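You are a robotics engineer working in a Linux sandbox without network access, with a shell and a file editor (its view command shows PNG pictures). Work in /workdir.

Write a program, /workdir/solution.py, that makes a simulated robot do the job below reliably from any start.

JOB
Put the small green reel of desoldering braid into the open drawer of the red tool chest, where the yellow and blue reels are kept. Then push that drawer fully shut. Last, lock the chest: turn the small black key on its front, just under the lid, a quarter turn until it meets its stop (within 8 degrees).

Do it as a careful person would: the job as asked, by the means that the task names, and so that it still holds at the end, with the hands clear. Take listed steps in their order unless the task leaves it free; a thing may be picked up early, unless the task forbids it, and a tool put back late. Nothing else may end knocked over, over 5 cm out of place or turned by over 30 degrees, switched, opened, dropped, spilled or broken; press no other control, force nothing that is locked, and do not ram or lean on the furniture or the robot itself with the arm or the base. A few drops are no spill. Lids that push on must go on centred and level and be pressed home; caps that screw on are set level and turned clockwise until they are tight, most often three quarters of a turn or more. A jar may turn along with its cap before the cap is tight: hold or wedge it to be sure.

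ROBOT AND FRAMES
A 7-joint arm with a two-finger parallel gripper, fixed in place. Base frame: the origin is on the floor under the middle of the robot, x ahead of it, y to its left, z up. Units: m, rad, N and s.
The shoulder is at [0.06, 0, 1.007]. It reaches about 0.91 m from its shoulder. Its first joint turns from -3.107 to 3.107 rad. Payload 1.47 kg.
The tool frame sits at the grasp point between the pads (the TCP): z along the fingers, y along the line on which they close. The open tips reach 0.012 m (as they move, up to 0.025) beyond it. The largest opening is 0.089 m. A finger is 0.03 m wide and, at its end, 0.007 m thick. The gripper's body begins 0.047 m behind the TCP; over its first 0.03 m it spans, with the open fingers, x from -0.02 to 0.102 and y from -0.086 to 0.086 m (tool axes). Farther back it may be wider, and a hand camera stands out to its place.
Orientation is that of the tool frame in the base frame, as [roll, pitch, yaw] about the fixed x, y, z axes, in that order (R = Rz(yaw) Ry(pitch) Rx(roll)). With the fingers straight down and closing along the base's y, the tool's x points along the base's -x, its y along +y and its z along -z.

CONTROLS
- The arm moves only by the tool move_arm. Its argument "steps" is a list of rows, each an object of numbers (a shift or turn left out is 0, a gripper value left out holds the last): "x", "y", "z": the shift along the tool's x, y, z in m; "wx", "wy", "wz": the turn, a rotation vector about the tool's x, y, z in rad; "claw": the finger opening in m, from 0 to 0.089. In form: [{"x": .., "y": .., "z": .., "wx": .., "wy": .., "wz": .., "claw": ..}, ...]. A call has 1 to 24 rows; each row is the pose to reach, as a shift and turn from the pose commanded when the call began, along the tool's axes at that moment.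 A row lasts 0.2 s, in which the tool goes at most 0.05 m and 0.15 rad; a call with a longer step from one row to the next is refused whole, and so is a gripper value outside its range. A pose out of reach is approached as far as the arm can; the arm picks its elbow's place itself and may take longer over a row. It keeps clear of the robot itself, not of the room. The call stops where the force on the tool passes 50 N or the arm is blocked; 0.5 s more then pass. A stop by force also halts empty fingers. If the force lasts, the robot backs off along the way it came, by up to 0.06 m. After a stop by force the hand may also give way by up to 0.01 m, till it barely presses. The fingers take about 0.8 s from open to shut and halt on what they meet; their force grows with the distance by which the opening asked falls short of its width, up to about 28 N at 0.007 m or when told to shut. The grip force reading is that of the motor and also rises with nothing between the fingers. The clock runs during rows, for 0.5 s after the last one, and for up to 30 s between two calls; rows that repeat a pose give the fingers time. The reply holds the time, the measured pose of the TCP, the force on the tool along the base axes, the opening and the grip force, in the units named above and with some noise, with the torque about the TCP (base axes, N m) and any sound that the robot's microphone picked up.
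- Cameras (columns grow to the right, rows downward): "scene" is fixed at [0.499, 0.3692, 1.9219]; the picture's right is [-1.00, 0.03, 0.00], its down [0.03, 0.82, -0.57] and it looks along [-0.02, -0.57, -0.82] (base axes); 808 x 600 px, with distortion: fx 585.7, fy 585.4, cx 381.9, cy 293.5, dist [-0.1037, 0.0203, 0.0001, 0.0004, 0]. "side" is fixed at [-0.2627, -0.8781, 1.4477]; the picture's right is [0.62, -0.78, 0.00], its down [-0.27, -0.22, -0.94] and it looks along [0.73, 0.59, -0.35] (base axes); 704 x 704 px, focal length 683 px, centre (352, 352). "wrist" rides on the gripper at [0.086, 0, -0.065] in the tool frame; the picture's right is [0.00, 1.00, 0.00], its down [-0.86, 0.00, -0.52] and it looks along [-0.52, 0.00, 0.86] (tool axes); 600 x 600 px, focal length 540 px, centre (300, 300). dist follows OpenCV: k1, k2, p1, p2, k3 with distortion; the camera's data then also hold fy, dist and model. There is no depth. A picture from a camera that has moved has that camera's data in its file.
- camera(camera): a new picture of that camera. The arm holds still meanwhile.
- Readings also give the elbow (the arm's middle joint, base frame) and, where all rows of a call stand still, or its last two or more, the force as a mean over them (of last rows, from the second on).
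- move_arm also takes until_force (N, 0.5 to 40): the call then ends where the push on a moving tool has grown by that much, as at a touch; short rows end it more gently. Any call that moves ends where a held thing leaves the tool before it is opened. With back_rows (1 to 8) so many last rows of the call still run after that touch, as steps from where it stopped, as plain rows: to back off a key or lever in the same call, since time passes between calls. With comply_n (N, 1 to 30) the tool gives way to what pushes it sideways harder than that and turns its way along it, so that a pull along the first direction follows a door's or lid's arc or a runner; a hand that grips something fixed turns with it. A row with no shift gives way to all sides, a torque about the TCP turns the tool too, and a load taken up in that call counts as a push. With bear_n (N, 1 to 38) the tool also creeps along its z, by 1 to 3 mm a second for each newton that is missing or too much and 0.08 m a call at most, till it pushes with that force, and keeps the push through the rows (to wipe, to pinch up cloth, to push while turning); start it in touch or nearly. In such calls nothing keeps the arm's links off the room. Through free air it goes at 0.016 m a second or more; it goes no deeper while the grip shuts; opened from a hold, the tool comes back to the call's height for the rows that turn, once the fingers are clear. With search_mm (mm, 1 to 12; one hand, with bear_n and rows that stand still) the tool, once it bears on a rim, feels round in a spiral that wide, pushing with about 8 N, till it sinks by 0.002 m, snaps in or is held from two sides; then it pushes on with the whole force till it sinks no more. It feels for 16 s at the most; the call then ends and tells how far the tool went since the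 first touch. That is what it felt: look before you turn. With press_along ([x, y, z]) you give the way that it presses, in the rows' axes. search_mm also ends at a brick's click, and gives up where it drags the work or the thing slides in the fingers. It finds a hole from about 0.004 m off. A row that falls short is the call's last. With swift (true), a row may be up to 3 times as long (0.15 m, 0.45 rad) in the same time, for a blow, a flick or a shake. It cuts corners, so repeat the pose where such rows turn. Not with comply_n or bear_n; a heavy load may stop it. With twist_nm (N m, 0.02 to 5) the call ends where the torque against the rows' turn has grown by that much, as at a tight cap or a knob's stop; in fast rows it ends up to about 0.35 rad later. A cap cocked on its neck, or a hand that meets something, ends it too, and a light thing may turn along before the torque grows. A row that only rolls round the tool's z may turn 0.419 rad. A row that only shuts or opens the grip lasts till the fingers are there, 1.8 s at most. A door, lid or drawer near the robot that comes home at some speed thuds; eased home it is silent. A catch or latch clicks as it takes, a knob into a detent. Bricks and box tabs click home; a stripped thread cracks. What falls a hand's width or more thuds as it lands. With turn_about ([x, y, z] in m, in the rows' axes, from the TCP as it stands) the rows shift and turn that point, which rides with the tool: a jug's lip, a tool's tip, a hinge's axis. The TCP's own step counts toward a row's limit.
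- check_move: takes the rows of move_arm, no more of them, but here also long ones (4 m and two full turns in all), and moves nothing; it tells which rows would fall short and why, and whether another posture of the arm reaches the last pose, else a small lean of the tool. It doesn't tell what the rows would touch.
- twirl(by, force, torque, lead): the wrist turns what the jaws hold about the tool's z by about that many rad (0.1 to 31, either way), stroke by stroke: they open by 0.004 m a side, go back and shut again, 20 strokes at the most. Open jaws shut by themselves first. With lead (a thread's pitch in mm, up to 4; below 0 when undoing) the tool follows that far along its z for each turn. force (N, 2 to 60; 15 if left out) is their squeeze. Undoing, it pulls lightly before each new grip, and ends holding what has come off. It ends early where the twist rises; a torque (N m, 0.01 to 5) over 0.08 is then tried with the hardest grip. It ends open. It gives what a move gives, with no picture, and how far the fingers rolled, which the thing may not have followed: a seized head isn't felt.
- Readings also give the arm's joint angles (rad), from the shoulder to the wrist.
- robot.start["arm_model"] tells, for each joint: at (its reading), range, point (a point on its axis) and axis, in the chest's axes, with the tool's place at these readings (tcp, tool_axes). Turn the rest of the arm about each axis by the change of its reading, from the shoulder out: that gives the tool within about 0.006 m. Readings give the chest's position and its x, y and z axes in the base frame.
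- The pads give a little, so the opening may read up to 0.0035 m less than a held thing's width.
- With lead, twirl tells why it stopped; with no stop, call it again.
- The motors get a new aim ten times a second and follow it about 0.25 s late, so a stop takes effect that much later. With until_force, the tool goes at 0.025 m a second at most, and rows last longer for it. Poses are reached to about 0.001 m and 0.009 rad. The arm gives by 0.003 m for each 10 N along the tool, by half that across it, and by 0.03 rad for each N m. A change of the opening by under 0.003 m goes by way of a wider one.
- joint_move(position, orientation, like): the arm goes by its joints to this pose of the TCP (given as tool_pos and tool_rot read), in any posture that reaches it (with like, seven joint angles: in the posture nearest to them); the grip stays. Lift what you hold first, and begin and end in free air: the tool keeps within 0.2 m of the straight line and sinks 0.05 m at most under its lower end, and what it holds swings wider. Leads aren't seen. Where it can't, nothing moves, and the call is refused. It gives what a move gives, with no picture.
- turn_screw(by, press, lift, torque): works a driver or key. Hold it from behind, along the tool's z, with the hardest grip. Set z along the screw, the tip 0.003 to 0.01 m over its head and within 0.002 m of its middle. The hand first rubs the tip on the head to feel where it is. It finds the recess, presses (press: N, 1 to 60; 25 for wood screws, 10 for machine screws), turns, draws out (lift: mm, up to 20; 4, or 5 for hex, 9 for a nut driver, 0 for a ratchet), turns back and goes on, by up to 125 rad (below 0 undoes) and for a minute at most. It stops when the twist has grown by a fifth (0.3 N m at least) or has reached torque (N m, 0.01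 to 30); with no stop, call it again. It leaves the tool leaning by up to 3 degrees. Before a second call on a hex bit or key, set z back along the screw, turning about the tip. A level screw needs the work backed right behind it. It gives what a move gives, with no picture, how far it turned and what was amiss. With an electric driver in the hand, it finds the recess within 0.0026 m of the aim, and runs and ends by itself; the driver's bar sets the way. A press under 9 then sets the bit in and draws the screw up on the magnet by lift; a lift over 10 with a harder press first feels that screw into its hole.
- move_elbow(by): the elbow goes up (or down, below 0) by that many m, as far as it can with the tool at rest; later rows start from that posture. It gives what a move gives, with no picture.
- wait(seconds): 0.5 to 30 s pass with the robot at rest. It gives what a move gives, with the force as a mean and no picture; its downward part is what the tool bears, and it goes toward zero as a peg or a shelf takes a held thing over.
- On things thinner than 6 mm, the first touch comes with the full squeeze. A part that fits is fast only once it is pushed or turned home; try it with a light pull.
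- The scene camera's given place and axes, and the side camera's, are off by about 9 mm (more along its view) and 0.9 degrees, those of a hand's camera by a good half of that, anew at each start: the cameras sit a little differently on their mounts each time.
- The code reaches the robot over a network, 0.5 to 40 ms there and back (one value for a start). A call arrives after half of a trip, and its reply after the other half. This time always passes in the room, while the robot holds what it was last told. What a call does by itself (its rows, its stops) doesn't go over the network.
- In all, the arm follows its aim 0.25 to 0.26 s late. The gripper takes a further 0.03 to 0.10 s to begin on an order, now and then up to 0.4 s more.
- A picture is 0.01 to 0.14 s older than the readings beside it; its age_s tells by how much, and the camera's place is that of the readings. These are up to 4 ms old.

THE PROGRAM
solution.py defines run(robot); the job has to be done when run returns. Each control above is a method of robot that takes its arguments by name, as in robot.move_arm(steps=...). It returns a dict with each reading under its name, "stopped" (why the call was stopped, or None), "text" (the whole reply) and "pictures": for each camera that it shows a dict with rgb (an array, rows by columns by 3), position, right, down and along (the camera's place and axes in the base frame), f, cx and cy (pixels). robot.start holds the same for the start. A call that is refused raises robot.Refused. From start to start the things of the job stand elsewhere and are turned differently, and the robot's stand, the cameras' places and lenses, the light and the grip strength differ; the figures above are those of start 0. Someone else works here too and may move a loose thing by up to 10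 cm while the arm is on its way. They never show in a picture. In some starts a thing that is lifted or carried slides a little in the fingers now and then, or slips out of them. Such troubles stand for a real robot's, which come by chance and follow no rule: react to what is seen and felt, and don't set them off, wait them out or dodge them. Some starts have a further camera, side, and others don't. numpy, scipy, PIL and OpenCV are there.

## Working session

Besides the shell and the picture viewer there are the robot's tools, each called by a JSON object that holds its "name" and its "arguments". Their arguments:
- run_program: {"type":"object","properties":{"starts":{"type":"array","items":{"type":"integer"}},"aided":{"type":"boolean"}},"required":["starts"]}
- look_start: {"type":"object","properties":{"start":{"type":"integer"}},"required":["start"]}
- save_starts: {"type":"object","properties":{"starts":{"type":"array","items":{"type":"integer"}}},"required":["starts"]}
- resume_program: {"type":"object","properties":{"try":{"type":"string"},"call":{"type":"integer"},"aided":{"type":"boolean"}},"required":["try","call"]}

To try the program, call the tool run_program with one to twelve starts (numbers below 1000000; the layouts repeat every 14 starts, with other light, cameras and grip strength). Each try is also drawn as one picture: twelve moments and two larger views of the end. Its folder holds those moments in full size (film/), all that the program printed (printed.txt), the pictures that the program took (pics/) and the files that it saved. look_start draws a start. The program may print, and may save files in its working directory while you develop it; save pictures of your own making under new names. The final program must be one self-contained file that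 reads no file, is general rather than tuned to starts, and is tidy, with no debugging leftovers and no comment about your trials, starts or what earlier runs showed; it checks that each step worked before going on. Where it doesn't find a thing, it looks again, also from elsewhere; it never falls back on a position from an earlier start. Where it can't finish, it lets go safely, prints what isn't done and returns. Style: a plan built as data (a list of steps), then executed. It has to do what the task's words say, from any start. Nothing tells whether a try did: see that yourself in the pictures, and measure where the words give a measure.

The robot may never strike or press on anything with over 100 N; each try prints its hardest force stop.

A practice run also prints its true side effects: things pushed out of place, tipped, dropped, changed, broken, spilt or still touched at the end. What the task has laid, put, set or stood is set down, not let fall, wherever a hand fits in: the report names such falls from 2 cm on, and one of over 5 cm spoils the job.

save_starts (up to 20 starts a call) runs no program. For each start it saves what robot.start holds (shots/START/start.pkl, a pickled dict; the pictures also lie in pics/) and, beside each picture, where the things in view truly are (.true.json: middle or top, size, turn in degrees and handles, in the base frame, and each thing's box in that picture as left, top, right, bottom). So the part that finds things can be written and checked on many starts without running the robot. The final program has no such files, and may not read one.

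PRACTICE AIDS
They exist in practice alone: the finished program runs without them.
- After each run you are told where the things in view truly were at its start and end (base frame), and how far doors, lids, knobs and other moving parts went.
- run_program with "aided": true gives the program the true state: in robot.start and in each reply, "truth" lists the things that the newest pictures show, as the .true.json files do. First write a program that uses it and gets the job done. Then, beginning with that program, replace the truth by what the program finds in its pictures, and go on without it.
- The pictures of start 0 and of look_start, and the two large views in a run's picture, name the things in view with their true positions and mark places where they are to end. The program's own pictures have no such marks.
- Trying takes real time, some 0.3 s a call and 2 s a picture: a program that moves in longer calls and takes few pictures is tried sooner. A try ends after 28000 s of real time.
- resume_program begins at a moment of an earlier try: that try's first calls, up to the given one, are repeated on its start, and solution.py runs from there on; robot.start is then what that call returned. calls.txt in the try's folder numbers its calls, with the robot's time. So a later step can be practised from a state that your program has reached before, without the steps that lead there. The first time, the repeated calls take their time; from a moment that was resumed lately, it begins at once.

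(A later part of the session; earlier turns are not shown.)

{"name": "run_program", "arguments": {"starts": [612,613,614,615,616,617,618,619,620,621,622,623], "aided": false}}

```text
start 612: the program ran to its end; ended at 153 s after 115 calls; force stops 0; side effects: none; picture: runs/058_start612/film.png
truly, at the start (base frame, m): desoldering braid middle [0.436, -0.619, 0.905], turned -95.0 degrees; inside of the tool chest braid drawer top [0.65, -0.003, 1.114], turned -90.0 degrees; tool chest braid drawer middle [0.622, -0.003, 1.122], slid to 0.15 (shut 0.0, open 0.212); tool chest lock key middle [0.643, -0.053, 1.231], turned to 0.0 degrees (shut 0.0, open 90.0)
truly, at the end (base frame, m): desoldering braid middle [0.725, -0.077, 1.119], turned -6.0 degrees; tool chest braid drawer middle [0.772, -0.003, 1.122], slid to -0.0 (shut 0.0, open 0.212); tool chest lock key middle [0.643, -0.053, 1.231], turned to 90.0 degrees (shut 0.0, open 90.0); tool chest tweezers drawer middle [0.772, -0.003, 1.171], slid to 0.0 (shut 0.0, open 0.212); desoldering braid middle [0.754, -0.003, 1.119], turned -80.0 degrees; tool chest lid middle [0.804, -0.143, 1.29], turned to -0.0 degrees (shut 0.0, open 95.0); desoldering braid middle [0.75, 0.079, 1.119], turned -96.0 degrees; tool chest drivers drawer middle [0.769, -0.143, 1.067], slid to 0.0 (shut 0.0, open 0.212); tool chest flux drawer middle [0.772, -0.284, 1.171], slid to 0.0 (shut 0.0, open 0.212); desoldering braid middle [0.849, 0.0, 1.119], turned -84.0 degrees; tool chest stubs drawer middle [0.772, -0.284, 1.122], slid to 0.0 (shut 0.0, open 0.212); tool chest boards drawer middle [0.769, -0.143, 1.006], slid to 0.0 (shut 0.0, open 0.212); desoldering braid middle [0.849, 0.084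, 1.119], turned -91.0 degrees; flux pen middle [0.484, 0.129, 0.908], turned -10.0 degrees; brass standoff middle [0.6, 0.14, 0.913], turned -90.0 degrees; tool chest spools drawer middle [0.768, -0.143, 0.941], slid to 0.0 (shut 0.0, open 0.212)
truly, parts that move: tool chest braid drawer slides from 0 (shut) to 212 (open) mm: 150 at the start, -0 to 150 on the way, -0 at the end; tool chest lock key turns from 0 (shut) to 90 (open) degrees: 0 at the start, 0 to 90 on the way, 90 at the end; tool chest lid turns from 0 (shut) to 95 (open) degrees: -0 at the start, -0 to -0 on the way, -0 at the end; tool chest tweezers drawer slides from 0 (shut) to 212 (open) mm: 0 at the start, 0 to 0 on the way, 0 at the end; tool chest drivers drawer slides from 0 (shut) to 212 (open) mm: 0 at the start, 0 to 0 on the way, 0 at the end; tool chest flux drawer slides from 0 (shut) to 212 (open) mm: 0 at the start, 0 to 0 on the way, 0 at the end; tool chest stubs drawer slides from 0 (shut) to 212 (open) mm: 0 at the start, 0 to 0 on the way, 0 at the end; tool chest boards drawer slides from 0 (shut) to 212 (open) mm: 0 at the start, 0 to 0 on the way, 0 at the end
The chest's lock is at [ 0.66  -0.052  1.231] m; its drawer is open by 0.150 m.
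The green reel lies at [ 0.436 -0.618  0.906] m, label up.
Could not carry the reel to the drawer: the reel slipped out of the fingers.
The green reel lies at [ 0.49  -0.365  0.906] m, label up.
Could not carry the reel to the drawer: the reel slipped out of the fingers.
The green reel lies at [ 0.525 -0.255  0.906] m, label up.
The green reel lies in the drawer.
The drawer is shut.
The key stands at its stop, turned by 90 degrees.
Done: the reel is in the drawer, the drawer is shut and the chest is locked.

start 613: the program ran to its end; ended at 117 s after 86 calls; force stops 0; side effects: none; picture: runs/058_start613/film.png
truly, at the start (base frame, m): desoldering braid middle [0.776, -0.158, 0.905], turned 22.0 degrees; inside of the tool chest braid drawer top [0.532, 0.458, 1.114], turned -45.0 degrees; tool chest braid drawer middle [0.512, 0.438, 1.122], slid to 0.15 (shut 0.0, open 0.212); tool chest lock key middle [0.563, 0.417, 1.231], turned to 0.0 degrees (shut 0.0, open 90.0); desoldering braid middle [0.5, 0.425, 1.119], turned -35.0 degrees; desoldering braid middle [0.439, 0.481, 1.119], turned -51.0 degrees; desoldering braid middle [0.565, 0.495, 1.119], turned -39.0 degrees; desoldering braid middle [0.505, 0.554, 1.119], turned -46.0 degrees; tweezers middle [0.599, 0.532, 1.168], turned -46.0 degrees
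truly, at the end (base frame, m): desoldering braid middle [0.638, 0.457, 1.119], turned 68.0 degrees; tool chest braid drawer middle [0.618, 0.544, 1.122], slid to -0.0 (shut 0.0, open 0.212); tool chest lock key middle [0.563, 0.417, 1.231], turned to 90.0 degrees (shut 0.0, open 90.0); tweezers middle [0.599, 0.532, 1.168], turned -46.0 degrees; tool chest tweezers drawer middle [0.618, 0.544, 1.171], slid to 0.0 (shut 0.0, open 0.212); desoldering braid middle [0.606, 0.531, 1.119], turned -35.0 degrees; tool chest lid middle [0.74, 0.467, 1.29], turned to -0.0 degrees (shut 0.0, open 95.0); desoldering braid middle [0.545, 0.587, 1.119], turned -51.0 degrees; tool chest drivers drawer middle [0.716, 0.443, 1.067], slid to 0.0 (shut 0.0, open 0.212); tool chest flux drawer middle [0.817, 0.345, 1.171], slid to 0.0 (shut 0.0, open 0.212); desoldering braid middle [0.671, 0.601, 1.119], turned -39.0 degrees; tool chest stubs drawer middle [0.817, 0.345, 1.122], slid to 0.0 (shut 0.0, open 0.212); tool chest boards drawer middle [0.716, 0.443, 1.006], slid to 0.0 (shut 0.0, open 0.212); flux pen middle [0.321, 0.434, 0.908], turned 35.0 degrees; brass standoff middle [0.396, 0.523, 0.913], turned -45.0 degrees; tool chest spools drawer middle [0.715, 0.442, 0.941], slid to 0.0 (shut 0.0, open 0.212)
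truly, parts that move: tool chest braid drawer slides from 0 (shut) to 212 (open) mm: 150 at the start, -0 to 150 on the way, -0 at the end; tool chest lock key turns from 0 (shut) to 90 (open) degrees: 0 at the start, 0 to 90 on the way, 90 at the end; tool chest lid turns from 0 (shut) to 95 (open) degrees: -0 at the start, -0 to -0 on the way, -0 at the end; tool chest tweezers drawer slides from 0 (shut) to 212 (open) mm: 0 at the start, 0 to 0 on the way, 0 at the end; tool chest drivers drawer slides from 0 (shut) to 212 (open) mm: 0 at the start, 0 to 0 on the way, 0 at the end; tool chest flux drawer slides from 0 (shut) to 212 (open) mm: 0 at the start, 0 to 0 on the way, 0 at the end; tool chest boards drawer slides from 0 (shut) to 212 (open) mm: 0 at the start, 0 to 0 on the way, 0 at the end; tool chest stubs drawer slides from 0 (shut) to 212 (open) mm: 0 at the start, 0 to 0 on the way, 0 at the end
The chest's lock is at [0.576 0.429 1.231] m; its drawer is open by 0.151 m.
The green reel lies at [ 0.776 -0.157  0.905] m, label up.
Could not pick up the reel: the reel has moved.
The green reel lies at [ 0.823 -0.193  0.905] m, label up.
The green reel lies in the drawer.
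The drawer is shut.
The key stands at its stop, turned by 90 degrees.
Done: the reel is in the drawer, the drawer is shut and the chest is locked.

start 614: the program ran to its end; ended at 123 s after 92 calls; force stops 0; side effects: none; picture: runs/058_start614/film.png
truly, at the start (base frame, m): desoldering braid middle [0.733, -0.245, 0.905], turned -55.0 degrees; inside of the tool chest braid drawer top [0.462, 0.388, 1.114], turned -45.0 degrees; tool chest braid drawer middle [0.441, 0.367, 1.122], slid to 0.15 (shut 0.0, open 0.212); tool chest lock key middle [0.492, 0.347, 1.231], turned to 0.0 degrees (shut 0.0, open 90.0)
truly, at the end (base frame, m): desoldering braid middle [0.566, 0.385, 1.119], turned -27.0 degrees; tool chest braid drawer middle [0.547, 0.474, 1.122], slid to -0.0 (shut 0.0, open 0.212); tool chest lock key middle [0.492, 0.347, 1.231], turned to 90.0 degrees (shut 0.0, open 90.0); tool chest tweezers drawer middle [0.547, 0.474, 1.171], slid to 0.0 (shut 0.0, open 0.212); desoldering braid middle [0.535, 0.461, 1.119], turned -35.0 degrees; tool chest lid middle [0.669, 0.397, 1.29], turned to -0.0 degrees (shut 0.0, open 95.0); precision screwdriver middle [0.617, 0.346, 1.065], turned -44.0 degrees; desoldering braid middle [0.474, 0.516, 1.119], turned -51.0 degrees; tool chest drivers drawer middle [0.645, 0.372, 1.067], slid to 0.0 (shut 0.0, open 0.212); tool chest flux drawer middle [0.746, 0.275, 1.171], slid to 0.0 (shut 0.0, open 0.212); desoldering braid middle [0.6, 0.53, 1.119], turned -39.0 degrees; tool chest stubs drawer middle [0.746, 0.275, 1.122], slid to 0.0 (shut 0.0, open 0.212); tool chest boards drawer middle [0.645, 0.372, 1.006], slid to 0.0 (shut 0.0, open 0.212); desoldering braid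 middle [0.54, 0.589, 1.119], turned -46.0 degrees; flux pen middle [0.251, 0.363, 0.908], turned 35.0 degrees; brass standoff middle [0.325, 0.453, 0.913], turned -45.0 degrees
truly, parts that move: tool chest braid drawer slides from 0 (shut) to 212 (open) mm: 150 at the start, -0 to 150 on the way, -0 at the end; tool chest lock key turns from 0 (shut) to 90 (open) degrees: 0 at the start, 0 to 90 on the way, 90 at the end; tool chest lid turns from 0 (shut) to 95 (open) degrees: -0 at the start, -0 to -0 on the way, -0 at the end; tool chest tweezers drawer slides from 0 (shut) to 212 (open) mm: 0 at the start, 0 to 0 on the way, 0 at the end; tool chest flux drawer slides from 0 (shut) to 212 (open) mm: 0 at the start, 0 to 0 on the way, 0 at the end; tool chest drivers drawer slides from 0 (shut) to 212 (open) mm: 0 at the start, 0 to 0 on the way, 0 at the end; tool chest stubs drawer slides from 0 (shut) to 212 (open) mm: 0 at the start, 0 to 0 on the way, 0 at the end; tool chest boards drawer slides from 0 (shut) to 212 (open) mm: 0 at the start, 0 to 0 on the way, 0 at the end
The chest's lock is at [0.504 0.358 1.232] m; its drawer is open by 0.151 m.
The green reel lies at [ 0.734 -0.246  0.906] m, label up.
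Could not pick up the reel: the reel has moved.
The green reel lies at [ 0.776 -0.301  0.906] m, label up.
The green reel lies in the drawer.
The drawer is shut.
The key stands at its stop, turned by 90 degrees.
Done: the reel is in the drawer, the drawer is shut and the chest is locked.

start 615: the program ran to its end; ended at 111 s after 76 calls; force stops 0; side effects: none; picture: runs/058_start615/film.png
truly, at the start (base frame, m): desoldering braid middle [0.563, -0.527, 0.905], turned -145.0 degrees; inside of the tool chest braid drawer top [0.651, 0.047, 1.114], turned -90.0 degrees; tool chest braid drawer middle [0.622, 0.047, 1.122], slid to 0.15 (shut 0.0, open 0.212); tool chest lock key middle [0.643, -0.003, 1.231], turned to 0.0 degrees (shut 0.0, open 90.0); desoldering braid middle [0.604, 0.047, 1.119], turned -80.0 degrees; desoldering braid middle [0.601, 0.129, 1.119], turned -96.0 degrees
truly, at the end (base frame, m): desoldering braid middle [0.723, -0.029, 1.119], turned -114.0 degrees; tool chest braid drawer middle [0.772, 0.047, 1.122], slid to -0.0 (shut 0.0, open 0.212); tool chest lock key middle [0.643, -0.003, 1.231], turned to 90.0 degrees (shut 0.0, open 90.0); tool chest tweezers drawer middle [0.772, 0.047, 1.171], slid to 0.0 (shut 0.0, open 0.212); desoldering braid middle [0.754, 0.047, 1.119], turned -80.0 degrees; tool chest lid middle [0.804, -0.093, 1.29], turned to -0.0 degrees (shut 0.0, open 95.0); precision screwdriver middle [0.731, -0.092, 1.065], turned -89.0 degrees; desoldering braid middle [0.751, 0.129, 1.119], turned -96.0 degrees; tool chest drivers drawer middle [0.769, -0.093, 1.067], slid to 0.0 (shut 0.0, open 0.212); tool chest flux drawer middle [0.772, -0.234, 1.171], slid to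 0.0 (shut 0.0, open 0.212); tool chest stubs drawer middle [0.772, -0.234, 1.122], slid to 0.0 (shut 0.0, open 0.212); tool chest boards drawer middle [0.769, -0.093, 1.006], slid to 0.0 (shut 0.0, open 0.212); flux pen middle [0.484, 0.179, 0.908], turned -10.0 degrees; brass standoff middle [0.6, 0.19, 0.913], turned -90.0 degrees; tool chest spools drawer middle [0.768, -0.093, 0.941], slid to 0.0 (shut 0.0, open 0.212)
truly, parts that move: tool chest braid drawer slides from 0 (shut) to 212 (open) mm: 150 at the start, -0 to 150 on the way, -0 at the end; tool chest lock key turns from 0 (shut) to 90 (open) degrees: 0 at the start, 0 to 90 on the way, 90 at the end; tool chest tweezers drawer slides from 0 (shut) to 212 (open) mm: 0 at the start, 0 to 0 on the way, 0 at the end; tool chest lid turns from 0 (shut) to 95 (open) degrees: -0 at the start, -0 to -0 on the way, -0 at the end; tool chest drivers drawer slides from 0 (shut) to 212 (open) mm: 0 at the start, 0 to 0 on the way, 0 at the end; tool chest flux drawer slides from 0 (shut) to 212 (open) mm: 0 at the start, 0 to 0 on the way, 0 at the end; tool chest boards drawer slides from 0 (shut) to 212 (open) mm: 0 at the start, 0 to 0 on the way, 0 at the end; tool chest stubs drawer slides from 0 (shut) to 212 (open) mm: 0 at the start, 0 to 0 on the way, 0 at the end
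The chest's lock is at [ 0.658 -0.004  1.231] m; its drawer is open by 0.150 m.
The green reel lies at [ 0.561 -0.527  0.905] m, label up.
The green reel lies in the drawer.
The drawer is shut.
The key stands at its stop, turned by 90 degrees.
Done: the reel is in the drawer, the drawer is shut and the chest is locked.

start 616: the program ran to its end; ended at 113 s after 81 calls; force stops 0; side effects: none; picture: runs/058_start616/film.png
truly, at the start (base frame, m): desoldering braid middle [0.393, -0.708, 0.905], turned -6.0 degrees; inside of the tool chest braid drawer top [0.651, 0.047, 1.114], turned -90.0 degrees; tool chest braid drawer middle [0.622, 0.047, 1.122], slid to 0.15 (shut 0.0, open 0.212); tool chest lock key middle [0.643, -0.003, 1.231], turned to 0.0 degrees (shut 0.0, open 90.0); desoldering braid middle [0.604, 0.047, 1.119], turned -80.0 degrees
truly, at the end (base frame, m): desoldering braid middle [0.725, -0.027, 1.119], turned 29.0 degrees; tool chest braid drawer middle [0.772, 0.047, 1.122], slid to -0.0 (shut 0.0, open 0.212); tool chest lock key middle [0.643, -0.003, 1.231], turned to 90.0 degrees (shut 0.0, open 90.0); tool chest tweezers drawer middle [0.772, 0.047, 1.171], slid to 0.0 (shut 0.0, open 0.212); desoldering braid middle [0.754, 0.047, 1.119], turned -80.0 degrees; tool chest lid middle [0.804, -0.093, 1.29], turned to -0.0 degrees (shut 0.0, open 95.0); precision screwdriver middle [0.731, -0.092, 1.065], turned -89.0 degrees; desoldering braid middle [0.75, 0.129, 1.119], turned -96.0 degrees; tool chest drivers drawer middle [0.769, -0.093, 1.067], slid to 0.0 (shut 0.0, open 0.212); flux pen middle [0.769, -0.234, 1.171], turned -88.0 degrees; tool chest flux drawer middle [0.772, -0.234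, 1.171], slid to 0.0 (shut 0.0, open 0.212); desoldering braid middle [0.849, 0.05, 1.119], turned -84.0 degrees; tool chest stubs drawer middle [0.772, -0.234, 1.122], slid to 0.0 (shut 0.0, open 0.212); tool chest boards drawer middle [0.769, -0.093, 1.006], slid to 0.0 (shut 0.0, open 0.212); flux pen middle [0.484, 0.179, 0.908], turned -10.0 degrees; brass standoff middle [0.6, 0.19, 0.913], turned -90.0 degrees
truly, parts that move: tool chest braid drawer slides from 0 (shut) to 212 (open) mm: 150 at the start, 0 to 150 on the way, -0 at the end; tool chest lock key turns from 0 (shut) to 90 (open) degrees: 0 at the start, 0 to 90 on the way, 90 at the end; tool chest lid turns from 0 (shut) to 95 (open) degrees: -0 at the start, -0 to -0 on the way, -0 at the end; tool chest tweezers drawer slides from 0 (shut) to 212 (open) mm: 0 at the start, 0 to 0 on the way, 0 at the end; tool chest flux drawer slides from 0 (shut) to 212 (open) mm: 0 at the start, 0 to 0 on the way, 0 at the end; tool chest drivers drawer slides from 0 (shut) to 212 (open) mm: 0 at the start, 0 to 0 on the way, 0 at the end; tool chest boards drawer slides from 0 (shut) to 212 (open) mm: 0 at the start, 0 to 0 on the way, 0 at the end; tool chest stubs drawer slides from 0 (shut) to 212 (open) mm: 0 at the start, 0 to 0 on the way, 0 at the end
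The chest's lock is at [ 0.66  -0.002  1.231] m; its drawer is open by 0.148 m.
The green reel lies at [ 0.393 -0.707  0.905] m, label up.
The green reel lies in the drawer.
The drawer is shut.
The key stands at its stop, turned by 90 degrees.
Done: the reel is in the drawer, the drawer is shut and the chest is locked.

start 617: the program ran to its end; ended at 131 s after 101 calls; force stops 0; side effects: none; picture: runs/058_start617/film.png
truly, at the start (base frame, m): desoldering braid middle [0.474, -0.674, 0.905], turned -8.0 degrees; inside of the tool chest braid drawer top [0.701, 0.047, 1.114], turned -90.0 degrees; tool chest braid drawer middle [0.672, 0.047, 1.122], slid to 0.15 (shut 0.0, open 0.212); tool chest lock key middle [0.693, -0.003, 1.231], turned to 0.0 degrees (shut 0.0, open 90.0); desoldering braid middle [0.654, 0.047, 1.119], turned -80.0 degrees; desoldering braid middle [0.651, 0.129, 1.119], turned -96.0 degrees
truly, at the end (base frame, m): desoldering braid middle [0.774, -0.03, 1.119], turned 32.0 degrees; tool chest braid drawer middle [0.822, 0.047, 1.122], slid to -0.0 (shut 0.0, open 0.212); tool chest lock key middle [0.693, -0.003, 1.231], turned to 90.0 degrees (shut 0.0, open 90.0); tool chest tweezers drawer middle [0.822, 0.047, 1.171], slid to 0.0 (shut 0.0, open 0.212); desoldering braid middle [0.804, 0.047, 1.119], turned -80.0 degrees; tool chest lid middle [0.854, -0.093, 1.29], turned to -0.0 degrees (shut 0.0, open 95.0); tweezers middle [0.846, 0.044, 1.168], turned -86.0 degrees; desoldering braid middle [0.8, 0.129, 1.119], turned -96.0 degrees; tool chest drivers drawer middle [0.819, -0.093, 1.067], slid to 0.0 (shut 0.0, open 0.212); flux pen middle [0.819, -0.234, 1.171], turned -88.0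 degrees; tool chest flux drawer middle [0.822, -0.234, 1.171], slid to 0.0 (shut 0.0, open 0.212); desoldering braid middle [0.899, 0.05, 1.119], turned -84.0 degrees; tool chest stubs drawer middle [0.822, -0.234, 1.122], slid to 0.0 (shut 0.0, open 0.212); tool chest boards drawer middle [0.819, -0.093, 1.006], slid to 0.0 (shut 0.0, open 0.212); desoldering braid middle [0.899, 0.134, 1.119], turned -91.0 degrees; flux pen middle [0.534, 0.179, 0.908], turned -10.0 degrees
truly, parts that move: tool chest braid drawer slides from 0 (shut) to 212 (open) mm: 150 at the start, -0 to 150 on the way, -0 at the end; tool chest lock key turns from 0 (shut) to 90 (open) degrees: 0 at the start, 0 to 90 on the way, 90 at the end; tool chest lid turns from 0 (shut) to 95 (open) degrees: -0 at the start, -0 to -0 on the way, -0 at the end; tool chest tweezers drawer slides from 0 (shut) to 212 (open) mm: 0 at the start, 0 to 0 on the way, 0 at the end; tool chest drivers drawer slides from 0 (shut) to 212 (open) mm: 0 at the start, 0 to 0 on the way, 0 at the end; tool chest flux drawer slides from 0 (shut) to 212 (open) mm: 0 at the start, 0 to 0 on the way, 0 at the end; tool chest stubs drawer slides from 0 (shut) to 212 (open) mm: 0 at the start, 0 to 0 on the way, 0 at the end; tool chest boards drawer slides from 0 (shut) to 212 (open) mm: 0 at the start, 0 to 0 on the way, 0 at the end
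The chest's lock is at [ 0.709 -0.004  1.231] m; its drawer is open by 0.151 m.
The green reel lies at [ 0.472 -0.675  0.905] m, label up.
Could not pick up the reel: the reel has gone from under the hand.
The green reel lies at [ 0.499 -0.587  0.905] m, label up.
The green reel lies in the drawer.
The drawer is shut.
The key stands at its stop, turned by 90 degrees.
Done: the reel is in the drawer, the drawer is shut and the chest is locked.

start 618: the program ran to its end; ended at 108 s after 75 calls; force stops 0; side effects: none; picture: runs/058_start618/film.png
truly, at the start (base frame, m): desoldering braid middle [0.677, 0.025, 0.905], turned -27.0 degrees; inside of the tool chest braid drawer top [0.462, 0.458, 1.114], turned -45.0 degrees; tool chest braid drawer middle [0.441, 0.438, 1.122], slid to 0.15 (shut 0.0, open 0.212); tool chest lock key middle [0.492, 0.417, 1.231], turned to 0.0 degrees (shut 0.0, open 90.0); desoldering braid middle [0.368, 0.481, 1.119], turned -51.0 degrees; desoldering braid middle [0.429, 0.425, 1.119], turned -35.0 degrees
truly, at the end (base frame, m): desoldering braid middle [0.568, 0.456, 1.119], turned -1.0 degrees; tool chest braid drawer middle [0.547, 0.544, 1.122], slid to -0.0 (shut 0.0, open 0.212); tool chest lock key middle [0.492, 0.417, 1.231], turned to 90.0 degrees (shut 0.0, open 90.0); tool chest tweezers drawer middle [0.547, 0.544, 1.171], slid to 0.0 (shut 0.0, open 0.212); desoldering braid middle [0.535, 0.531, 1.119], turned -35.0 degrees; tool chest lid middle [0.669, 0.468, 1.29], turned to -0.0 degrees (shut 0.0, open 95.0); desoldering braid middle [0.474, 0.587, 1.119], turned -51.0 degrees; flux pen middle [0.705, 0.301, 1.171], turned -40.0 degrees; tool chest drivers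 drawer middle [0.645, 0.443, 1.067], slid to 0.0 (shut 0.0, open 0.212); tool chest flux drawer middle [0.746, 0.346, 1.171], slid to 0.0 (shut 0.0, open 0.212); desoldering braid middle [0.6, 0.601, 1.119], turned -39.0 degrees; tool chest stubs drawer middle [0.746, 0.346, 1.122], slid to 0.0 (shut 0.0, open 0.212); tool chest boards drawer middle [0.645, 0.443, 1.006], slid to 0.0 (shut 0.0, open 0.212); desoldering braid middle [0.54, 0.66, 1.119], turned -46.0 degrees; flux pen middle [0.251, 0.434, 0.908], turned 35.0 degrees; brass standoff middle [0.325, 0.523, 0.913], turned -45.0 degrees
truly, parts that move: tool chest braid drawer slides from 0 (shut) to 212 (open) mm: 150 at the start, -0 to 150 on the way, -0 at the end; tool chest lock key turns from 0 (shut) to 90 (open) degrees: 0 at the start, 0 to 90 on the way, 90 at the end; tool chest tweezers drawer slides from 0 (shut) to 212 (open) mm: 0 at the start, 0 to 0 on the way, 0 at the end; tool chest lid turns from 0 (shut) to 95 (open) degrees: -0 at the start, -0 to -0 on the way, -0 at the end; tool chest drivers drawer slides from 0 (shut) to 212 (open) mm: 0 at the start, 0 to 0 on the way, 0 at the end; tool chest flux drawer slides from 0 (shut) to 212 (open) mm: 0 at the start, 0 to 0 on the way, 0 at the end; tool chest stubs drawer slides from 0 (shut) to 212 (open) mm: 0 at the start, 0 to 0 on the way, 0 at the end; tool chest boards drawer slides from 0 (shut) to 212 (open) mm: 0 at the start, 0 to 0 on the way, 0 at the end
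The chest's lock is at [0.504 0.429 1.232] m; its drawer is open by 0.150 m.
The green reel lies at [0.677 0.025 0.906] m, label up.
The green reel lies in the drawer.
The drawer is shut.
The key stands at its stop, turned by 90 degrees.
Done: the reel is in the drawer, the drawer is shut and the chest is locked.

start 619: the program ran to its end; ended at 108 s after 75 calls; force stops 0; side effects: none; picture: runs/058_start619/film.png
truly, at the start (base frame, m): desoldering braid middle [-0.001, -0.752, 0.905], turned -60.0 degrees; inside of the tool chest braid drawer top [0.529, -0.462, 1.114], turned -135.0 degrees; tool chest braid drawer middle [0.509, -0.441, 1.122], slid to 0.15 (shut 0.0, open 0.212); tool chest lock key middle [0.488, -0.492, 1.231], turned to 0.0 degrees (shut 0.0, open 90.0); desoldering braid middle [0.496, -0.429, 1.119], turned -125.0 degrees; desoldering braid middle [0.552, -0.368, 1.119], turned -141.0 degrees
truly, at the end (base frame, m): desoldering braid middle [0.528, -0.567, 1.119], turned -25.0 degrees; inside of the tool chest braid drawer top [0.635, -0.568, 1.114], turned -135.0 degrees; tool chest braid drawer middle [0.615, -0.547, 1.122], slid to -0.0 (shut 0.0, open 0.212); tool chest lock key middle [0.488, -0.492, 1.231], turned to 90.0 degrees (shut 0.0, open 90.0); tool chest tweezers drawer middle [0.615, -0.547, 1.171], slid to 0.0 (shut 0.0, open 0.212); desoldering braid middle [0.602, -0.535, 1.119], turned -125.0 degrees; heat tape roll middle [0.596, -0.62, 1.224], turned -128.0 degrees; tool chest lid middle [0.538, -0.669, 1.29], turned to -0.0 degrees (shut 0.0, open 95.0); desoldering braid middle [0.658, -0.474, 1.119], turned -141.0 degrees; tool chest drivers drawer middle [0.514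, -0.645, 1.067], slid to 0.0 (shut 0.0, open 0.212); tweezers middle [0.673, -0.607, 1.168], turned -135.0 degrees; flux brush middle [0.444, -0.757, 1.224], turned -133.0 degrees; tool chest flux drawer middle [0.416, -0.746, 1.171], slid to 0.0 (shut 0.0, open 0.212); desoldering braid middle [0.671, -0.6, 1.119], turned -129.0 degrees; tool chest stubs drawer middle [0.416, -0.746, 1.122], slid to 0.0 (shut 0.0, open 0.212); tool chest boards drawer middle [0.513, -0.645, 1.006], slid to 0.0 (shut 0.0, open 0.212)
truly, parts that move: tool chest braid drawer slides from 0 (shut) to 212 (open) mm: 150 at the start, -0 to 150 on the way, -0 at the end; tool chest lock key turns from 0 (shut) to 90 (open) degrees: 0 at the start, 0 to 90 on the way, 90 at the end; tool chest tweezers drawer slides from 0 (shut) to 212 (open) mm: 0 at the start, 0 to 0 on the way, 0 at the end; tool chest lid turns from 0 (shut) to 95 (open) degrees: -0 at the start, -0 to -0 on the way, -0 at the end; tool chest drivers drawer slides from 0 (shut) to 212 (open) mm: 0 at the start, 0 to 0 on the way, 0 at the end; tool chest flux drawer slides from 0 (shut) to 212 (open) mm: 0 at the start, 0 to 0 on the way, 0 at the end; tool chest boards drawer slides from 0 (shut) to 212 (open) mm: 0 at the start, 0 to 0 on the way, 0 at the end; tool chest stubs drawer slides from 0 (shut) to 212 (open) mm: 0 at the start, 0 to 0 on the way, 0 at the end
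The chest's lock is at [ 0.501 -0.504  1.231] m; its drawer is open by 0.151 m.
The green reel lies at [-0.    -0.751  0.905] m, label up.
The green reel lies in the drawer.
The drawer is shut.
The key stands at its stop, turned by 90 degrees.
Done: the reel is in the drawer, the drawer is shut and the chest is locked.

start 620: the program ran to its end; ended at 118 s after 97 calls; force stops 0; side effects: none; picture: runs/058_start620/film.png
truly, at the start (base frame, m): desoldering braid middle [0.808, -0.198, 0.905], turned 75.0 degrees; inside of the tool chest braid drawer top [0.462, 0.529, 1.114], turned -45.0 degrees; tool chest braid drawer middle [0.441, 0.509, 1.122], slid to 0.15 (shut 0.0, open 0.212); tool chest lock key middle [0.492, 0.488, 1.231], turned to 0.0 degrees (shut 0.0, open 90.0)
truly, at the end (base frame, m): desoldering braid middle [0.57, 0.532, 1.119], turned 124.0 degrees; tool chest braid drawer middle [0.547, 0.615, 1.122], slid to -0.0 (shut 0.0, open 0.212); tool chest lock key middle [0.492, 0.488, 1.231], turned to 90.0 degrees (shut 0.0, open 90.0); tweezers middle [0.528, 0.603, 1.168], turned -46.0 degrees; tool chest tweezers drawer middle [0.547, 0.615, 1.171], slid to 0.0 (shut 0.0, open 0.212); desoldering braid middle [0.535, 0.602, 1.119], turned -35.0 degrees; tool chest lid middle [0.669, 0.538, 1.29], turned to -0.0 degrees (shut 0.0, open 95.0); desoldering braid middle [0.474, 0.658, 1.119], turned -51.0 degrees; tool chest drivers drawer middle [0.645, 0.514, 1.067], slid to 0.0 (shut 0.0, open 0.212); tool chest flux drawer middle [0.746, 0.416, 1.171], slid to 0.0 (shut 0.0, open 0.212); desoldering braid middle [0.6, 0.672, 1.119], turned -39.0 degrees; tool chest stubs drawer middle [0.746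, 0.416, 1.122], slid to 0.0 (shut 0.0, open 0.212); tool chest boards drawer middle [0.645, 0.514, 1.006], slid to 0.0 (shut 0.0, open 0.212); desoldering braid middle [0.54, 0.731, 1.119], turned -46.0 degrees; flux pen middle [0.251, 0.504, 0.908], turned 35.0 degrees; brass standoff middle [0.325, 0.594, 0.913], turned -45.0 degrees
truly, parts that move: tool chest braid drawer slides from 0 (shut) to 212 (open) mm: 150 at the start, -0 to 150 on the way, -0 at the end; tool chest lock key turns from 0 (shut) to 90 (open) degrees: 0 at the start, 0 to 90 on the way, 90 at the end; tool chest lid turns from 0 (shut) to 95 (open) degrees: -0 at the start, -0 to -0 on the way, -0 at the end; tool chest tweezers drawer slides from 0 (shut) to 212 (open) mm: 0 at the start, 0 to 0 on the way, 0 at the end; tool chest drivers drawer slides from 0 (shut) to 212 (open) mm: 0 at the start, 0 to 0 on the way, 0 at the end; tool chest flux drawer slides from 0 (shut) to 212 (open) mm: 0 at the start, 0 to 0 on the way, 0 at the end; tool chest stubs drawer slides from 0 (shut) to 212 (open) mm: 0 at the start, 0 to 0 on the way, 0 at the end; tool chest boards drawer slides from 0 (shut) to 212 (open) mm: 0 at the start, 0 to 0 on the way, 0 at the end
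The chest's lock is at [0.504 0.499 1.231] m; its drawer is open by 0.149 m.
The green reel lies at [ 0.809 -0.198  0.905] m, label up.
Could not pick up the reel: the reel has moved.
The green reel lies at [ 0.873 -0.204  0.905] m, label up.
The green reel lies in the drawer.
The drawer is shut.
The key stands at its stop, turned by 92 degrees.
Done: the reel is in the drawer, the drawer is shut and the chest is locked.

start 621: the program ran to its end; ended at 111 s after 80 calls; force stops 0; side effects: none; picture: runs/058_start621/film.png
truly, at the start (base frame, m): desoldering braid middle [0.089, -0.809, 0.905], turned -156.0 degrees; inside of the tool chest braid drawer top [0.564, -0.497, 1.114], turned -135.0 degrees; tool chest braid drawer middle [0.544, -0.477, 1.122], slid to 0.15 (shut 0.0, open 0.212); tool chest lock key middle [0.523, -0.527, 1.231], turned to 0.0 degrees (shut 0.0, open 90.0)
truly, at the end (base frame, m): desoldering braid middle [0.564, -0.603, 1.119], turned -128.0 degrees; tool chest braid drawer middle [0.65, -0.583, 1.122], slid to -0.0 (shut 0.0, open 0.212); tool chest lock key middle [0.523, -0.527, 1.231], turned to 90.0 degrees (shut 0.0, open 90.0); tool chest tweezers drawer middle [0.65, -0.583, 1.171], slid to 0.0 (shut 0.0, open 0.212); desoldering braid middle [0.637, -0.57, 1.119], turned -125.0 degrees; tool chest lid middle [0.574, -0.705, 1.29], turned to -0.0 degrees (shut 0.0, open 95.0); desoldering braid middle [0.693, -0.51, 1.119], turned -141.0 degrees; tool chest drivers drawer middle [0.549, -0.68, 1.067], slid to 0.0 (shut 0.0, open 0.212); tool chest flux drawer middle [0.452, -0.782, 1.171], slid to 0.0 (shut 0.0, open 0.212); desoldering braid middle [0.707, -0.635, 1.119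], turned -129.0 degrees; tool chest stubs drawer middle [0.452, -0.782, 1.122], slid to 0.0 (shut 0.0, open 0.212); tool chest boards drawer middle [0.549, -0.68, 1.006], slid to 0.0 (shut 0.0, open 0.212); desoldering braid middle [0.766, -0.576, 1.119], turned -136.0 degrees; flux pen middle [0.54, -0.286, 0.908], turned -55.0 degrees; brass standoff middle [0.629, -0.36, 0.913], turned -135.0 degrees; tool chest spools drawer middle [0.548, -0.68, 0.941], slid to 0.0 (shut 0.0, open 0.212)
truly, parts that move: tool chest braid drawer slides from 0 (shut) to 212 (open) mm: 150 at the start, -0 to 150 on the way, -0 at the end; tool chest lock key turns from 0 (shut) to 90 (open) degrees: 0 at the start, 0 to 90 on the way, 90 at the end; tool chest lid turns from 0 (shut) to 95 (open) degrees: -0 at the start, -0 to -0 on the way, -0 at the end; tool chest tweezers drawer slides from 0 (shut) to 212 (open) mm: 0 at the start, 0 to 0 on the way, 0 at the end; tool chest drivers drawer slides from 0 (shut) to 212 (open) mm: 0 at the start, 0 to 0 on the way, 0 at the end; tool chest flux drawer slides from 0 (shut) to 212 (open) mm: 0 at the start, 0 to 0 on the way, 0 at the end; tool chest boards drawer slides from 0 (shut) to 212 (open) mm: 0 at the start, 0 to 0 on the way, 0 at the end; tool chest stubs drawer slides from 0 (shut) to 212 (open) mm: 0 at the start, 0 to 0 on the way, 0 at the end
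The chest's lock is at [ 0.535 -0.538  1.231] m; its drawer is open by 0.150 m.
The green reel lies at [ 0.089 -0.806  0.906] m, label up.
The green reel lies in the drawer.
The drawer is shut.
The key stands at its stop, turned by 90 degrees.
Done: the reel is in the drawer, the drawer is shut and the chest is locked.

start 622: the program ran to its end; ended at 110 s after 75 calls; force stops 0; side effects: none; picture: runs/058_start622/film.png
truly, at the start (base frame, m): desoldering braid middle [0.034, -0.728, 0.905], turned 125.0 degrees; inside of the tool chest braid drawer top [0.494, -0.497, 1.114], turned -135.0 degrees; tool chest braid drawer middle [0.473, -0.477, 1.122], slid to 0.15 (shut 0.0, open 0.212); tool chest lock key middle [0.453, -0.527, 1.231], turned to 0.0 degrees (shut 0.0, open 90.0)
truly, at the end (base frame, m): desoldering braid middle [0.49, -0.602, 1.119], turned 156.0 degrees; tool chest braid drawer middle [0.58, -0.583, 1.122], slid to -0.0 (shut 0.0, open 0.212); tool chest lock key middle [0.453, -0.527, 1.231], turned to 90.0 degrees (shut 0.0, open 90.0); tool chest tweezers drawer middle [0.58, -0.583, 1.171], slid to 0.0 (shut 0.0, open 0.212); desoldering braid middle [0.567, -0.57, 1.119], turned -125.0 degrees; tool chest lid middle [0.503, -0.705, 1.29], turned to -0.0 degrees (shut 0.0, open 95.0); desoldering braid middle [0.622, -0.51, 1.119], turned -141.0 degrees; tool chest drivers drawer middle [0.478, -0.68, 1.067], slid to 0.0 (shut 0.0, open 0.212); tool chest flux drawer middle [0.381, -0.782, 1.171], slid to 0.0 (shut 0.0, open 0.212); desoldering braid middle [0.636, -0.635, 1.119], turned -129.0 degrees; tool chest stubs drawer middle [0.381, -0.782, 1.122], slid to 0.0 (shut 0.0, open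 0.212); tool chest boards drawer middle [0.478, -0.68, 1.006], slid to 0.0 (shut 0.0, open 0.212); desoldering braid middle [0.695, -0.576, 1.119], turned -136.0 degrees; flux pen middle [0.469, -0.286, 0.908], turned -55.0 degrees; brass standoff middle [0.559, -0.361, 0.913], turned -135.0 degrees; tool chest spools drawer middle [0.478, -0.68, 0.941], slid to 0.0 (shut 0.0, open 0.212)
truly, parts that move: tool chest braid drawer slides from 0 (shut) to 212 (open) mm: 150 at the start, -0 to 150 on the way, -0 at the end; tool chest lock key turns from 0 (shut) to 90 (open) degrees: 0 at the start, 0 to 90 on the way, 90 at the end; tool chest tweezers drawer slides from 0 (shut) to 212 (open) mm: 0 at the start, 0 to 0 on the way, 0 at the end; tool chest lid turns from 0 (shut) to 95 (open) degrees: -0 at the start, -0 to -0 on the way, -0 at the end; tool chest drivers drawer slides from 0 (shut) to 212 (open) mm: 0 at the start, 0 to 0 on the way, 0 at the end; tool chest flux drawer slides from 0 (shut) to 212 (open) mm: 0 at the start, 0 to 0 on the way, 0 at the end; tool chest stubs drawer slides from 0 (shut) to 212 (open) mm: 0 at the start, 0 to 0 on the way, 0 at the end; tool chest boards drawer slides from 0 (shut) to 212 (open) mm: 0 at the start, 0 to 0 on the way, 0 at the end
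The chest's lock is at [ 0.463 -0.538  1.232] m; its drawer is open by 0.151 m.
The green reel lies at [ 0.033 -0.727  0.906] m, label up.
The green reel lies in the drawer.
The drawer is shut.
The key stands at its stop, turned by 90 degrees.
Done: the reel is in the drawer, the drawer is shut and the chest is locked.

start 623: the program ran to its end; ended at 118 s after 87 calls; force stops 0; side effects: none; picture: runs/058_start623/film.png
truly, at the start (base frame, m): desoldering braid middle [0.512, -0.417, 0.905], turned -130.0 degrees; inside of the tool chest braid drawer top [0.751, 0.097, 1.114], turned -90.0 degrees; tool chest braid drawer middle [0.722, 0.097, 1.122], slid to 0.15 (shut 0.0, open 0.212); tool chest lock key middle [0.743, 0.047, 1.231], turned to 0.0 degrees (shut 0.0, open 90.0)
truly, at the end (base frame, m): desoldering braid middle [0.823, 0.021, 1.119], turned -104.0 degrees; tool chest braid drawer middle [0.872, 0.097, 1.122], slid to -0.0 (shut 0.0, open 0.212); tool chest lock key middle [0.743, 0.047, 1.231], turned to 90.0 degrees (shut 0.0, open 90.0); tool chest tweezers drawer middle [0.872, 0.097, 1.171], slid to 0.0 (shut 0.0, open 0.212); desoldering braid middle [0.854, 0.097, 1.119], turned -80.0 degrees; tool chest lid middle [0.904, -0.043, 1.29], turned to -0.0 degrees (shut 0.0, open 95.0); desoldering braid middle [0.85, 0.179, 1.119], turned -96.0 degrees; tool chest drivers drawer middle [0.869, -0.043, 1.067], slid to 0.0 (shut 0.0, open 0.212); tool chest flux drawer middle [0.872, -0.184, 1.171], slid to 0.0 (shut 0.0, open 0.212); desoldering braid middle [0.949, 0.1, 1.119], turned -84.0 degrees; tool chest stubs drawer middle [0.872, -0.184, 1.122], slid to 0.0 (shut 0.0, open 0.212);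 tool chest boards drawer middle [0.869, -0.043, 1.006], slid to 0.0 (shut 0.0, open 0.212); desoldering braid middle [0.949, 0.184, 1.119], turned -91.0 degrees; flux pen middle [0.584, 0.229, 0.908], turned -10.0 degrees; brass standoff middle [0.7, 0.24, 0.913], turned -90.0 degrees; tool chest spools drawer middle [0.868, -0.043, 0.941], slid to 0.0 (shut 0.0, open 0.212)
truly, parts that move: tool chest braid drawer slides from 0 (shut) to 212 (open) mm: 150 at the start, -0 to 150 on the way, -0 at the end; tool chest lock key turns from 0 (shut) to 90 (open) degrees: 0 at the start, 0 to 90 on the way, 90 at the end; tool chest lid turns from 0 (shut) to 95 (open) degrees: -0 at the start, -0 to -0 on the way, -0 at the end; tool chest tweezers drawer slides from 0 (shut) to 212 (open) mm: 0 at the start, 0 to 0 on the way, 0 at the end; tool chest drivers drawer slides from 0 (shut) to 212 (open) mm: 0 at the start, 0 to 0 on the way, 0 at the end; tool chest flux drawer slides from 0 (shut) to 212 (open) mm: 0 at the start, 0 to 0 on the way, 0 at the end; tool chest stubs drawer slides from 0 (shut) to 212 (open) mm: 0 at the start, 0 to 0 on the way, 0 at the end; tool chest boards drawer slides from 0 (shut) to 212 (open) mm: 0 at the start, 0 to 0 on the way, 0 at the end
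The chest's lock is at [0.76  0.047 1.231] m; its drawer is open by 0.151 m.
The green reel lies at [ 0.512 -0.418  0.906] m, label up.
Could not pick up the reel: the reel has moved.
The green reel lies at [ 0.547 -0.498  0.906] m, label up.
The green reel lies in the drawer.
The drawer is shut.
The key stands at its stop, turned by 90 degrees.
Done: the reel is in the drawer, the drawer is shut and the chest is locked.
```

View /workdir/runs/058_start612/film.png

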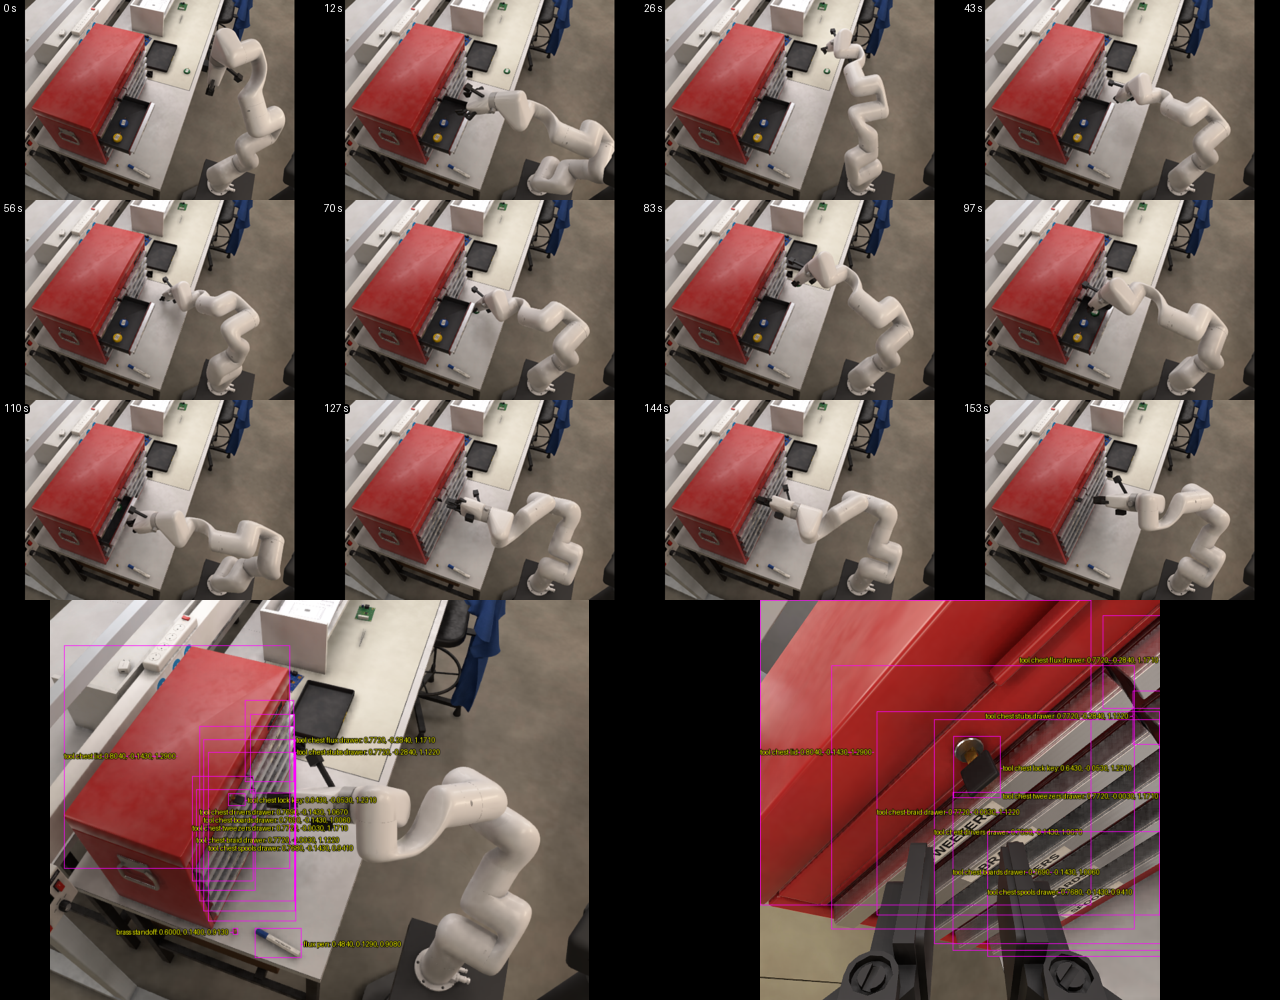

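```bash
cd /workdir && md5sum solution.py final_candidate_5.py && for d in runs/05[78]_start6*; do echo "$d slips=$(grep -c 'slipped' $d/printed.txt) moved=$(grep -cE 'has moved|has gone' $d/printed.txt) done=$(grep -c '^Done' $d/printed.txt) other=$(grep '^Could not' $d/printed.txt | grep -vcE 'slipped|has moved|has gone')"; done; echo; grep -nE '#' solution.py | head -80; echo; tail -60 solution.py
```

```text
c438d1ff3c9c3f800860a4c78ce219bc  solution.py
c438d1ff3c9c3f800860a4c78ce219bc  final_candidate_5.py
runs/057_start600 slips=0 moved=0 done=1 other=0
runs/057_start601 slips=0 moved=1 done=1 other=0
runs/057_start602 slips=1 moved=0 done=1 other=0
runs/057_start603 slips=0 moved=0 done=1 other=0
runs/057_start604 slips=0 moved=0 done=1 other=0
runs/057_start605 slips=1 moved=0 done=1 other=0
runs/057_start606 slips=0 moved=0 done=1 other=0
runs/057_start607 slips=0 moved=0 done=1 other=0
runs/057_start608 slips=1 moved=0 done=1 other=0
runs/057_start609 slips=2 moved=0 done=1 other=0
runs/057_start610 slips=0 moved=0 done=1 other=0
runs/057_start611 slips=0 moved=0 done=1 other=0
runs/058_start612 slips=2 moved=0 done=1 other=0
runs/058_start613 slips=0 moved=1 done=1 other=0
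runs/058_start614 slips=0 moved=1 done=1 other=0
runs/058_start615 slips=0 moved=0 done=1 other=0
runs/058_start616 slips=0 moved=0 done=1 other=0
runs/058_start617 slips=0 moved=1 done=1 other=0
runs/058_start618 slips=0 moved=0 done=1 other=0
runs/058_start619 slips=0 moved=0 done=1 other=0
runs/058_start620 slips=0 moved=1 done=1 other=0
runs/058_start621 slips=0 moved=0 done=1 other=0
runs/058_start622 slips=0 moved=0 done=1 other=0
runs/058_start623 slips=0 moved=1 done=1 other=0

18:BENCH_HEIGHT = 0.90  # a first guess; the hand camera measures it
20:# The chest in its own frame, from the middle of the lock: u inward, v to the left, w up.
21:# Boxes are (lowest corner, highest corner).
30:# With the drawer shut: the face of its pull, its red rim and the inside of its front.
33:BESIDE_DRAWER = (-0.14, DRAWER_V[0] - 0.125, BODY[0][2])  # a place on the bench, in the open
36:REEL_COLOUR_RADIUS = 0.0219  # of the patch that it shows, whose rim is in shade
38:# The hand, in the tool frame.
43:ON_REEL, ON_KEY = (0.040, 0.050), (0.001, 0.008)  # openings that mean a good hold
44:STILL_ON_REEL = (0.008, 0.050)  # a reel that has slid down hangs by its narrower top
45:HOVER_HEIGHT, HOVER_BACK = 0.016, 0.035  # the way off a reel: up, then back along the fingers
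46:OFF_KEY_U = -0.085  # where the TCP stands to look at the key
47:ON_KEY_U = -0.014   # where the finger tips stand to hold it
48:LEAST_GAP = 0.004   # between the hand and the chest
50:ELBOW_STRAIGHT = 0.40  # the fourth joint's angle with the arm at full stretch
65:# ---------------------------------------------------------------- geometry
148:    centring = 0.0002 * (tilt - 45) * heading(yaw)  # leaves as much pad before the reel as behind
237:# ---------------------------------------------------------------- vision
565:# ---------------------------------------------------------------- the hand
633:            # A call's limit counts only what has built up within that call.
676:# ---------------------------------------------------------------- the job
687:        self.contents = None  # points on the drawer's other reels
688:        self.reel = None      # where the green reel was last known to be
689:        self.clutter = None   # points of what lies around it
690:        self.label_up = None  # a reel that has fallen may lie the other way up
691:        self.across = None    # or stand on its rim; then this is the level way across it
692:        self.tilt = None      # of the fingers that hold it
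693:        self.spot = None      # the pose that sets it down in the drawer
694:        self.nudge = heading(0.0)  # the way in which a standing reel was last nudged
695:        self.tries_in_drawer = 0   # at getting hold of a reel again that fell in
697:    # -- getting about
711:        # A part of the hand that starts closer than the least gap may only come away.
730:        beyond = shifted(goal, 0.025 * heading(bearing(goal.position)))  # keeps the elbow bent
743:        # With the fingers in line with the forearm, the wrist turns over in little room.
752:    # -- the chest
800:        chest.opening = 0.2  # until it is measured, keep clear of a drawer that is far out
825:    # -- finding the reel
896:    # -- moving the reel
926:        # An upturned reel shows its wider underside, which then lies above its middle.
951:        # The tips come forward as they shut, so they touch down first and then rise by as much.
953:        # On the bench they feel all the way down; in the drawer, another reel may lie beneath.
1019:        middle = grip.axes.T @ -grip.position  # of the reel, in the tool frame
1020:        away = chest.yaw - np.radians(135)     # from the chest and from its drawer
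1101:    # -- the drawer
1109:            # The fingers level out as they near the chest, so that the camera stays behind them.
1129:    # -- the key
1182:    # -- after a setback
1215:# ---------------------------------------------------------------- the plan
1217:# After a setback the plan goes on from the step's again_from, until the step has had its tries.
1218:# Then it ends, unless the later steps can do without that one.

            hand.follow([raised, drawn_back(raised, HOVER_BACK)], step=0.02)

    def regroup(self):
        if self.chest is not None:
            self.let_go()
            self.straighten_arm()


# ---------------------------------------------------------------- the plan

# After a setback the plan goes on from the step's again_from, until the step has had its tries.
# Then it ends, unless the later steps can do without that one.
Step = namedtuple("Step", "name action again_from tries needless_if vital", defaults=[None, True])

PLAN = [
    Step("find the tool chest", Job.find_chest, Job.find_chest, 3),
    Step("measure the chest", Job.measure_chest, Job.find_chest, 3),
    Step("find the green reel", Job.find_reel, Job.find_reel, 6),
    Step("tip the reel off its rim", Job.tip_reel_flat, Job.find_reel, 6, Job.reel_lies_flat),
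    Step("turn the reel label up", Job.turn_reel_over, Job.find_reel, 10, Job.reel_needs_no_turning,
         vital=False),
    Step("pick up the reel", Job.pick_reel, Job.find_reel, 15, Job.reel_must_stay),
    Step("carry the reel to the drawer", Job.carry_reel, Job.find_reel, 15, Job.reel_must_stay),
    Step("set the reel down there", Job.set_reel_down, Job.find_reel, 8, Job.reel_must_stay),
    Step("see that the reel lies in the drawer", Job.check_reel_stowed, Job.find_reel, 4),
    Step("push the drawer shut", Job.shut_drawer, Job.shut_drawer, 3),
    Step("take hold of the key", Job.take_key, Job.take_key, 3),
    Step("turn the key to its stop", Job.turn_key, Job.shut_drawer, 3),
    Step("let go of the key", Job.release_key, Job.take_key, 3),
    Step("stand clear", Job.stand_clear, Job.stand_clear, 2),
]


def attempt(name, action, job):
    """Tells whether an action worked, and prints why not."""
    try:
        action(job)
    except (Setback, job.hand.robot.Refused) as setback:
        print(f"Could not {name}: {setback}.")
        return False
    return True


def run(robot):
    job, setbacks, index = Job(robot), Counter(), 0
    while index < len(PLAN):
        step = PLAN[index]
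        skipped = setbacks[step] == step.tries or (step.needless_if and step.needless_if(job))
        if skipped or attempt(step.name, step.action, job):
            index += 1
            continue
        attempt("get the hand clear", Job.regroup, job)
        setbacks[step] += 1
        if setbacks[step] == step.tries and step.vital:
            print("Not done:", "; ".join(left.name for left in PLAN[index:]))
            return
        index = [earlier.action for earlier in PLAN].index(step.again_from)
    print("Done: the reel is in the drawer, the drawer is shut and the chest is locked.")
    if not job.label_up:
        print("Not done: the reel lies upside down.")
```

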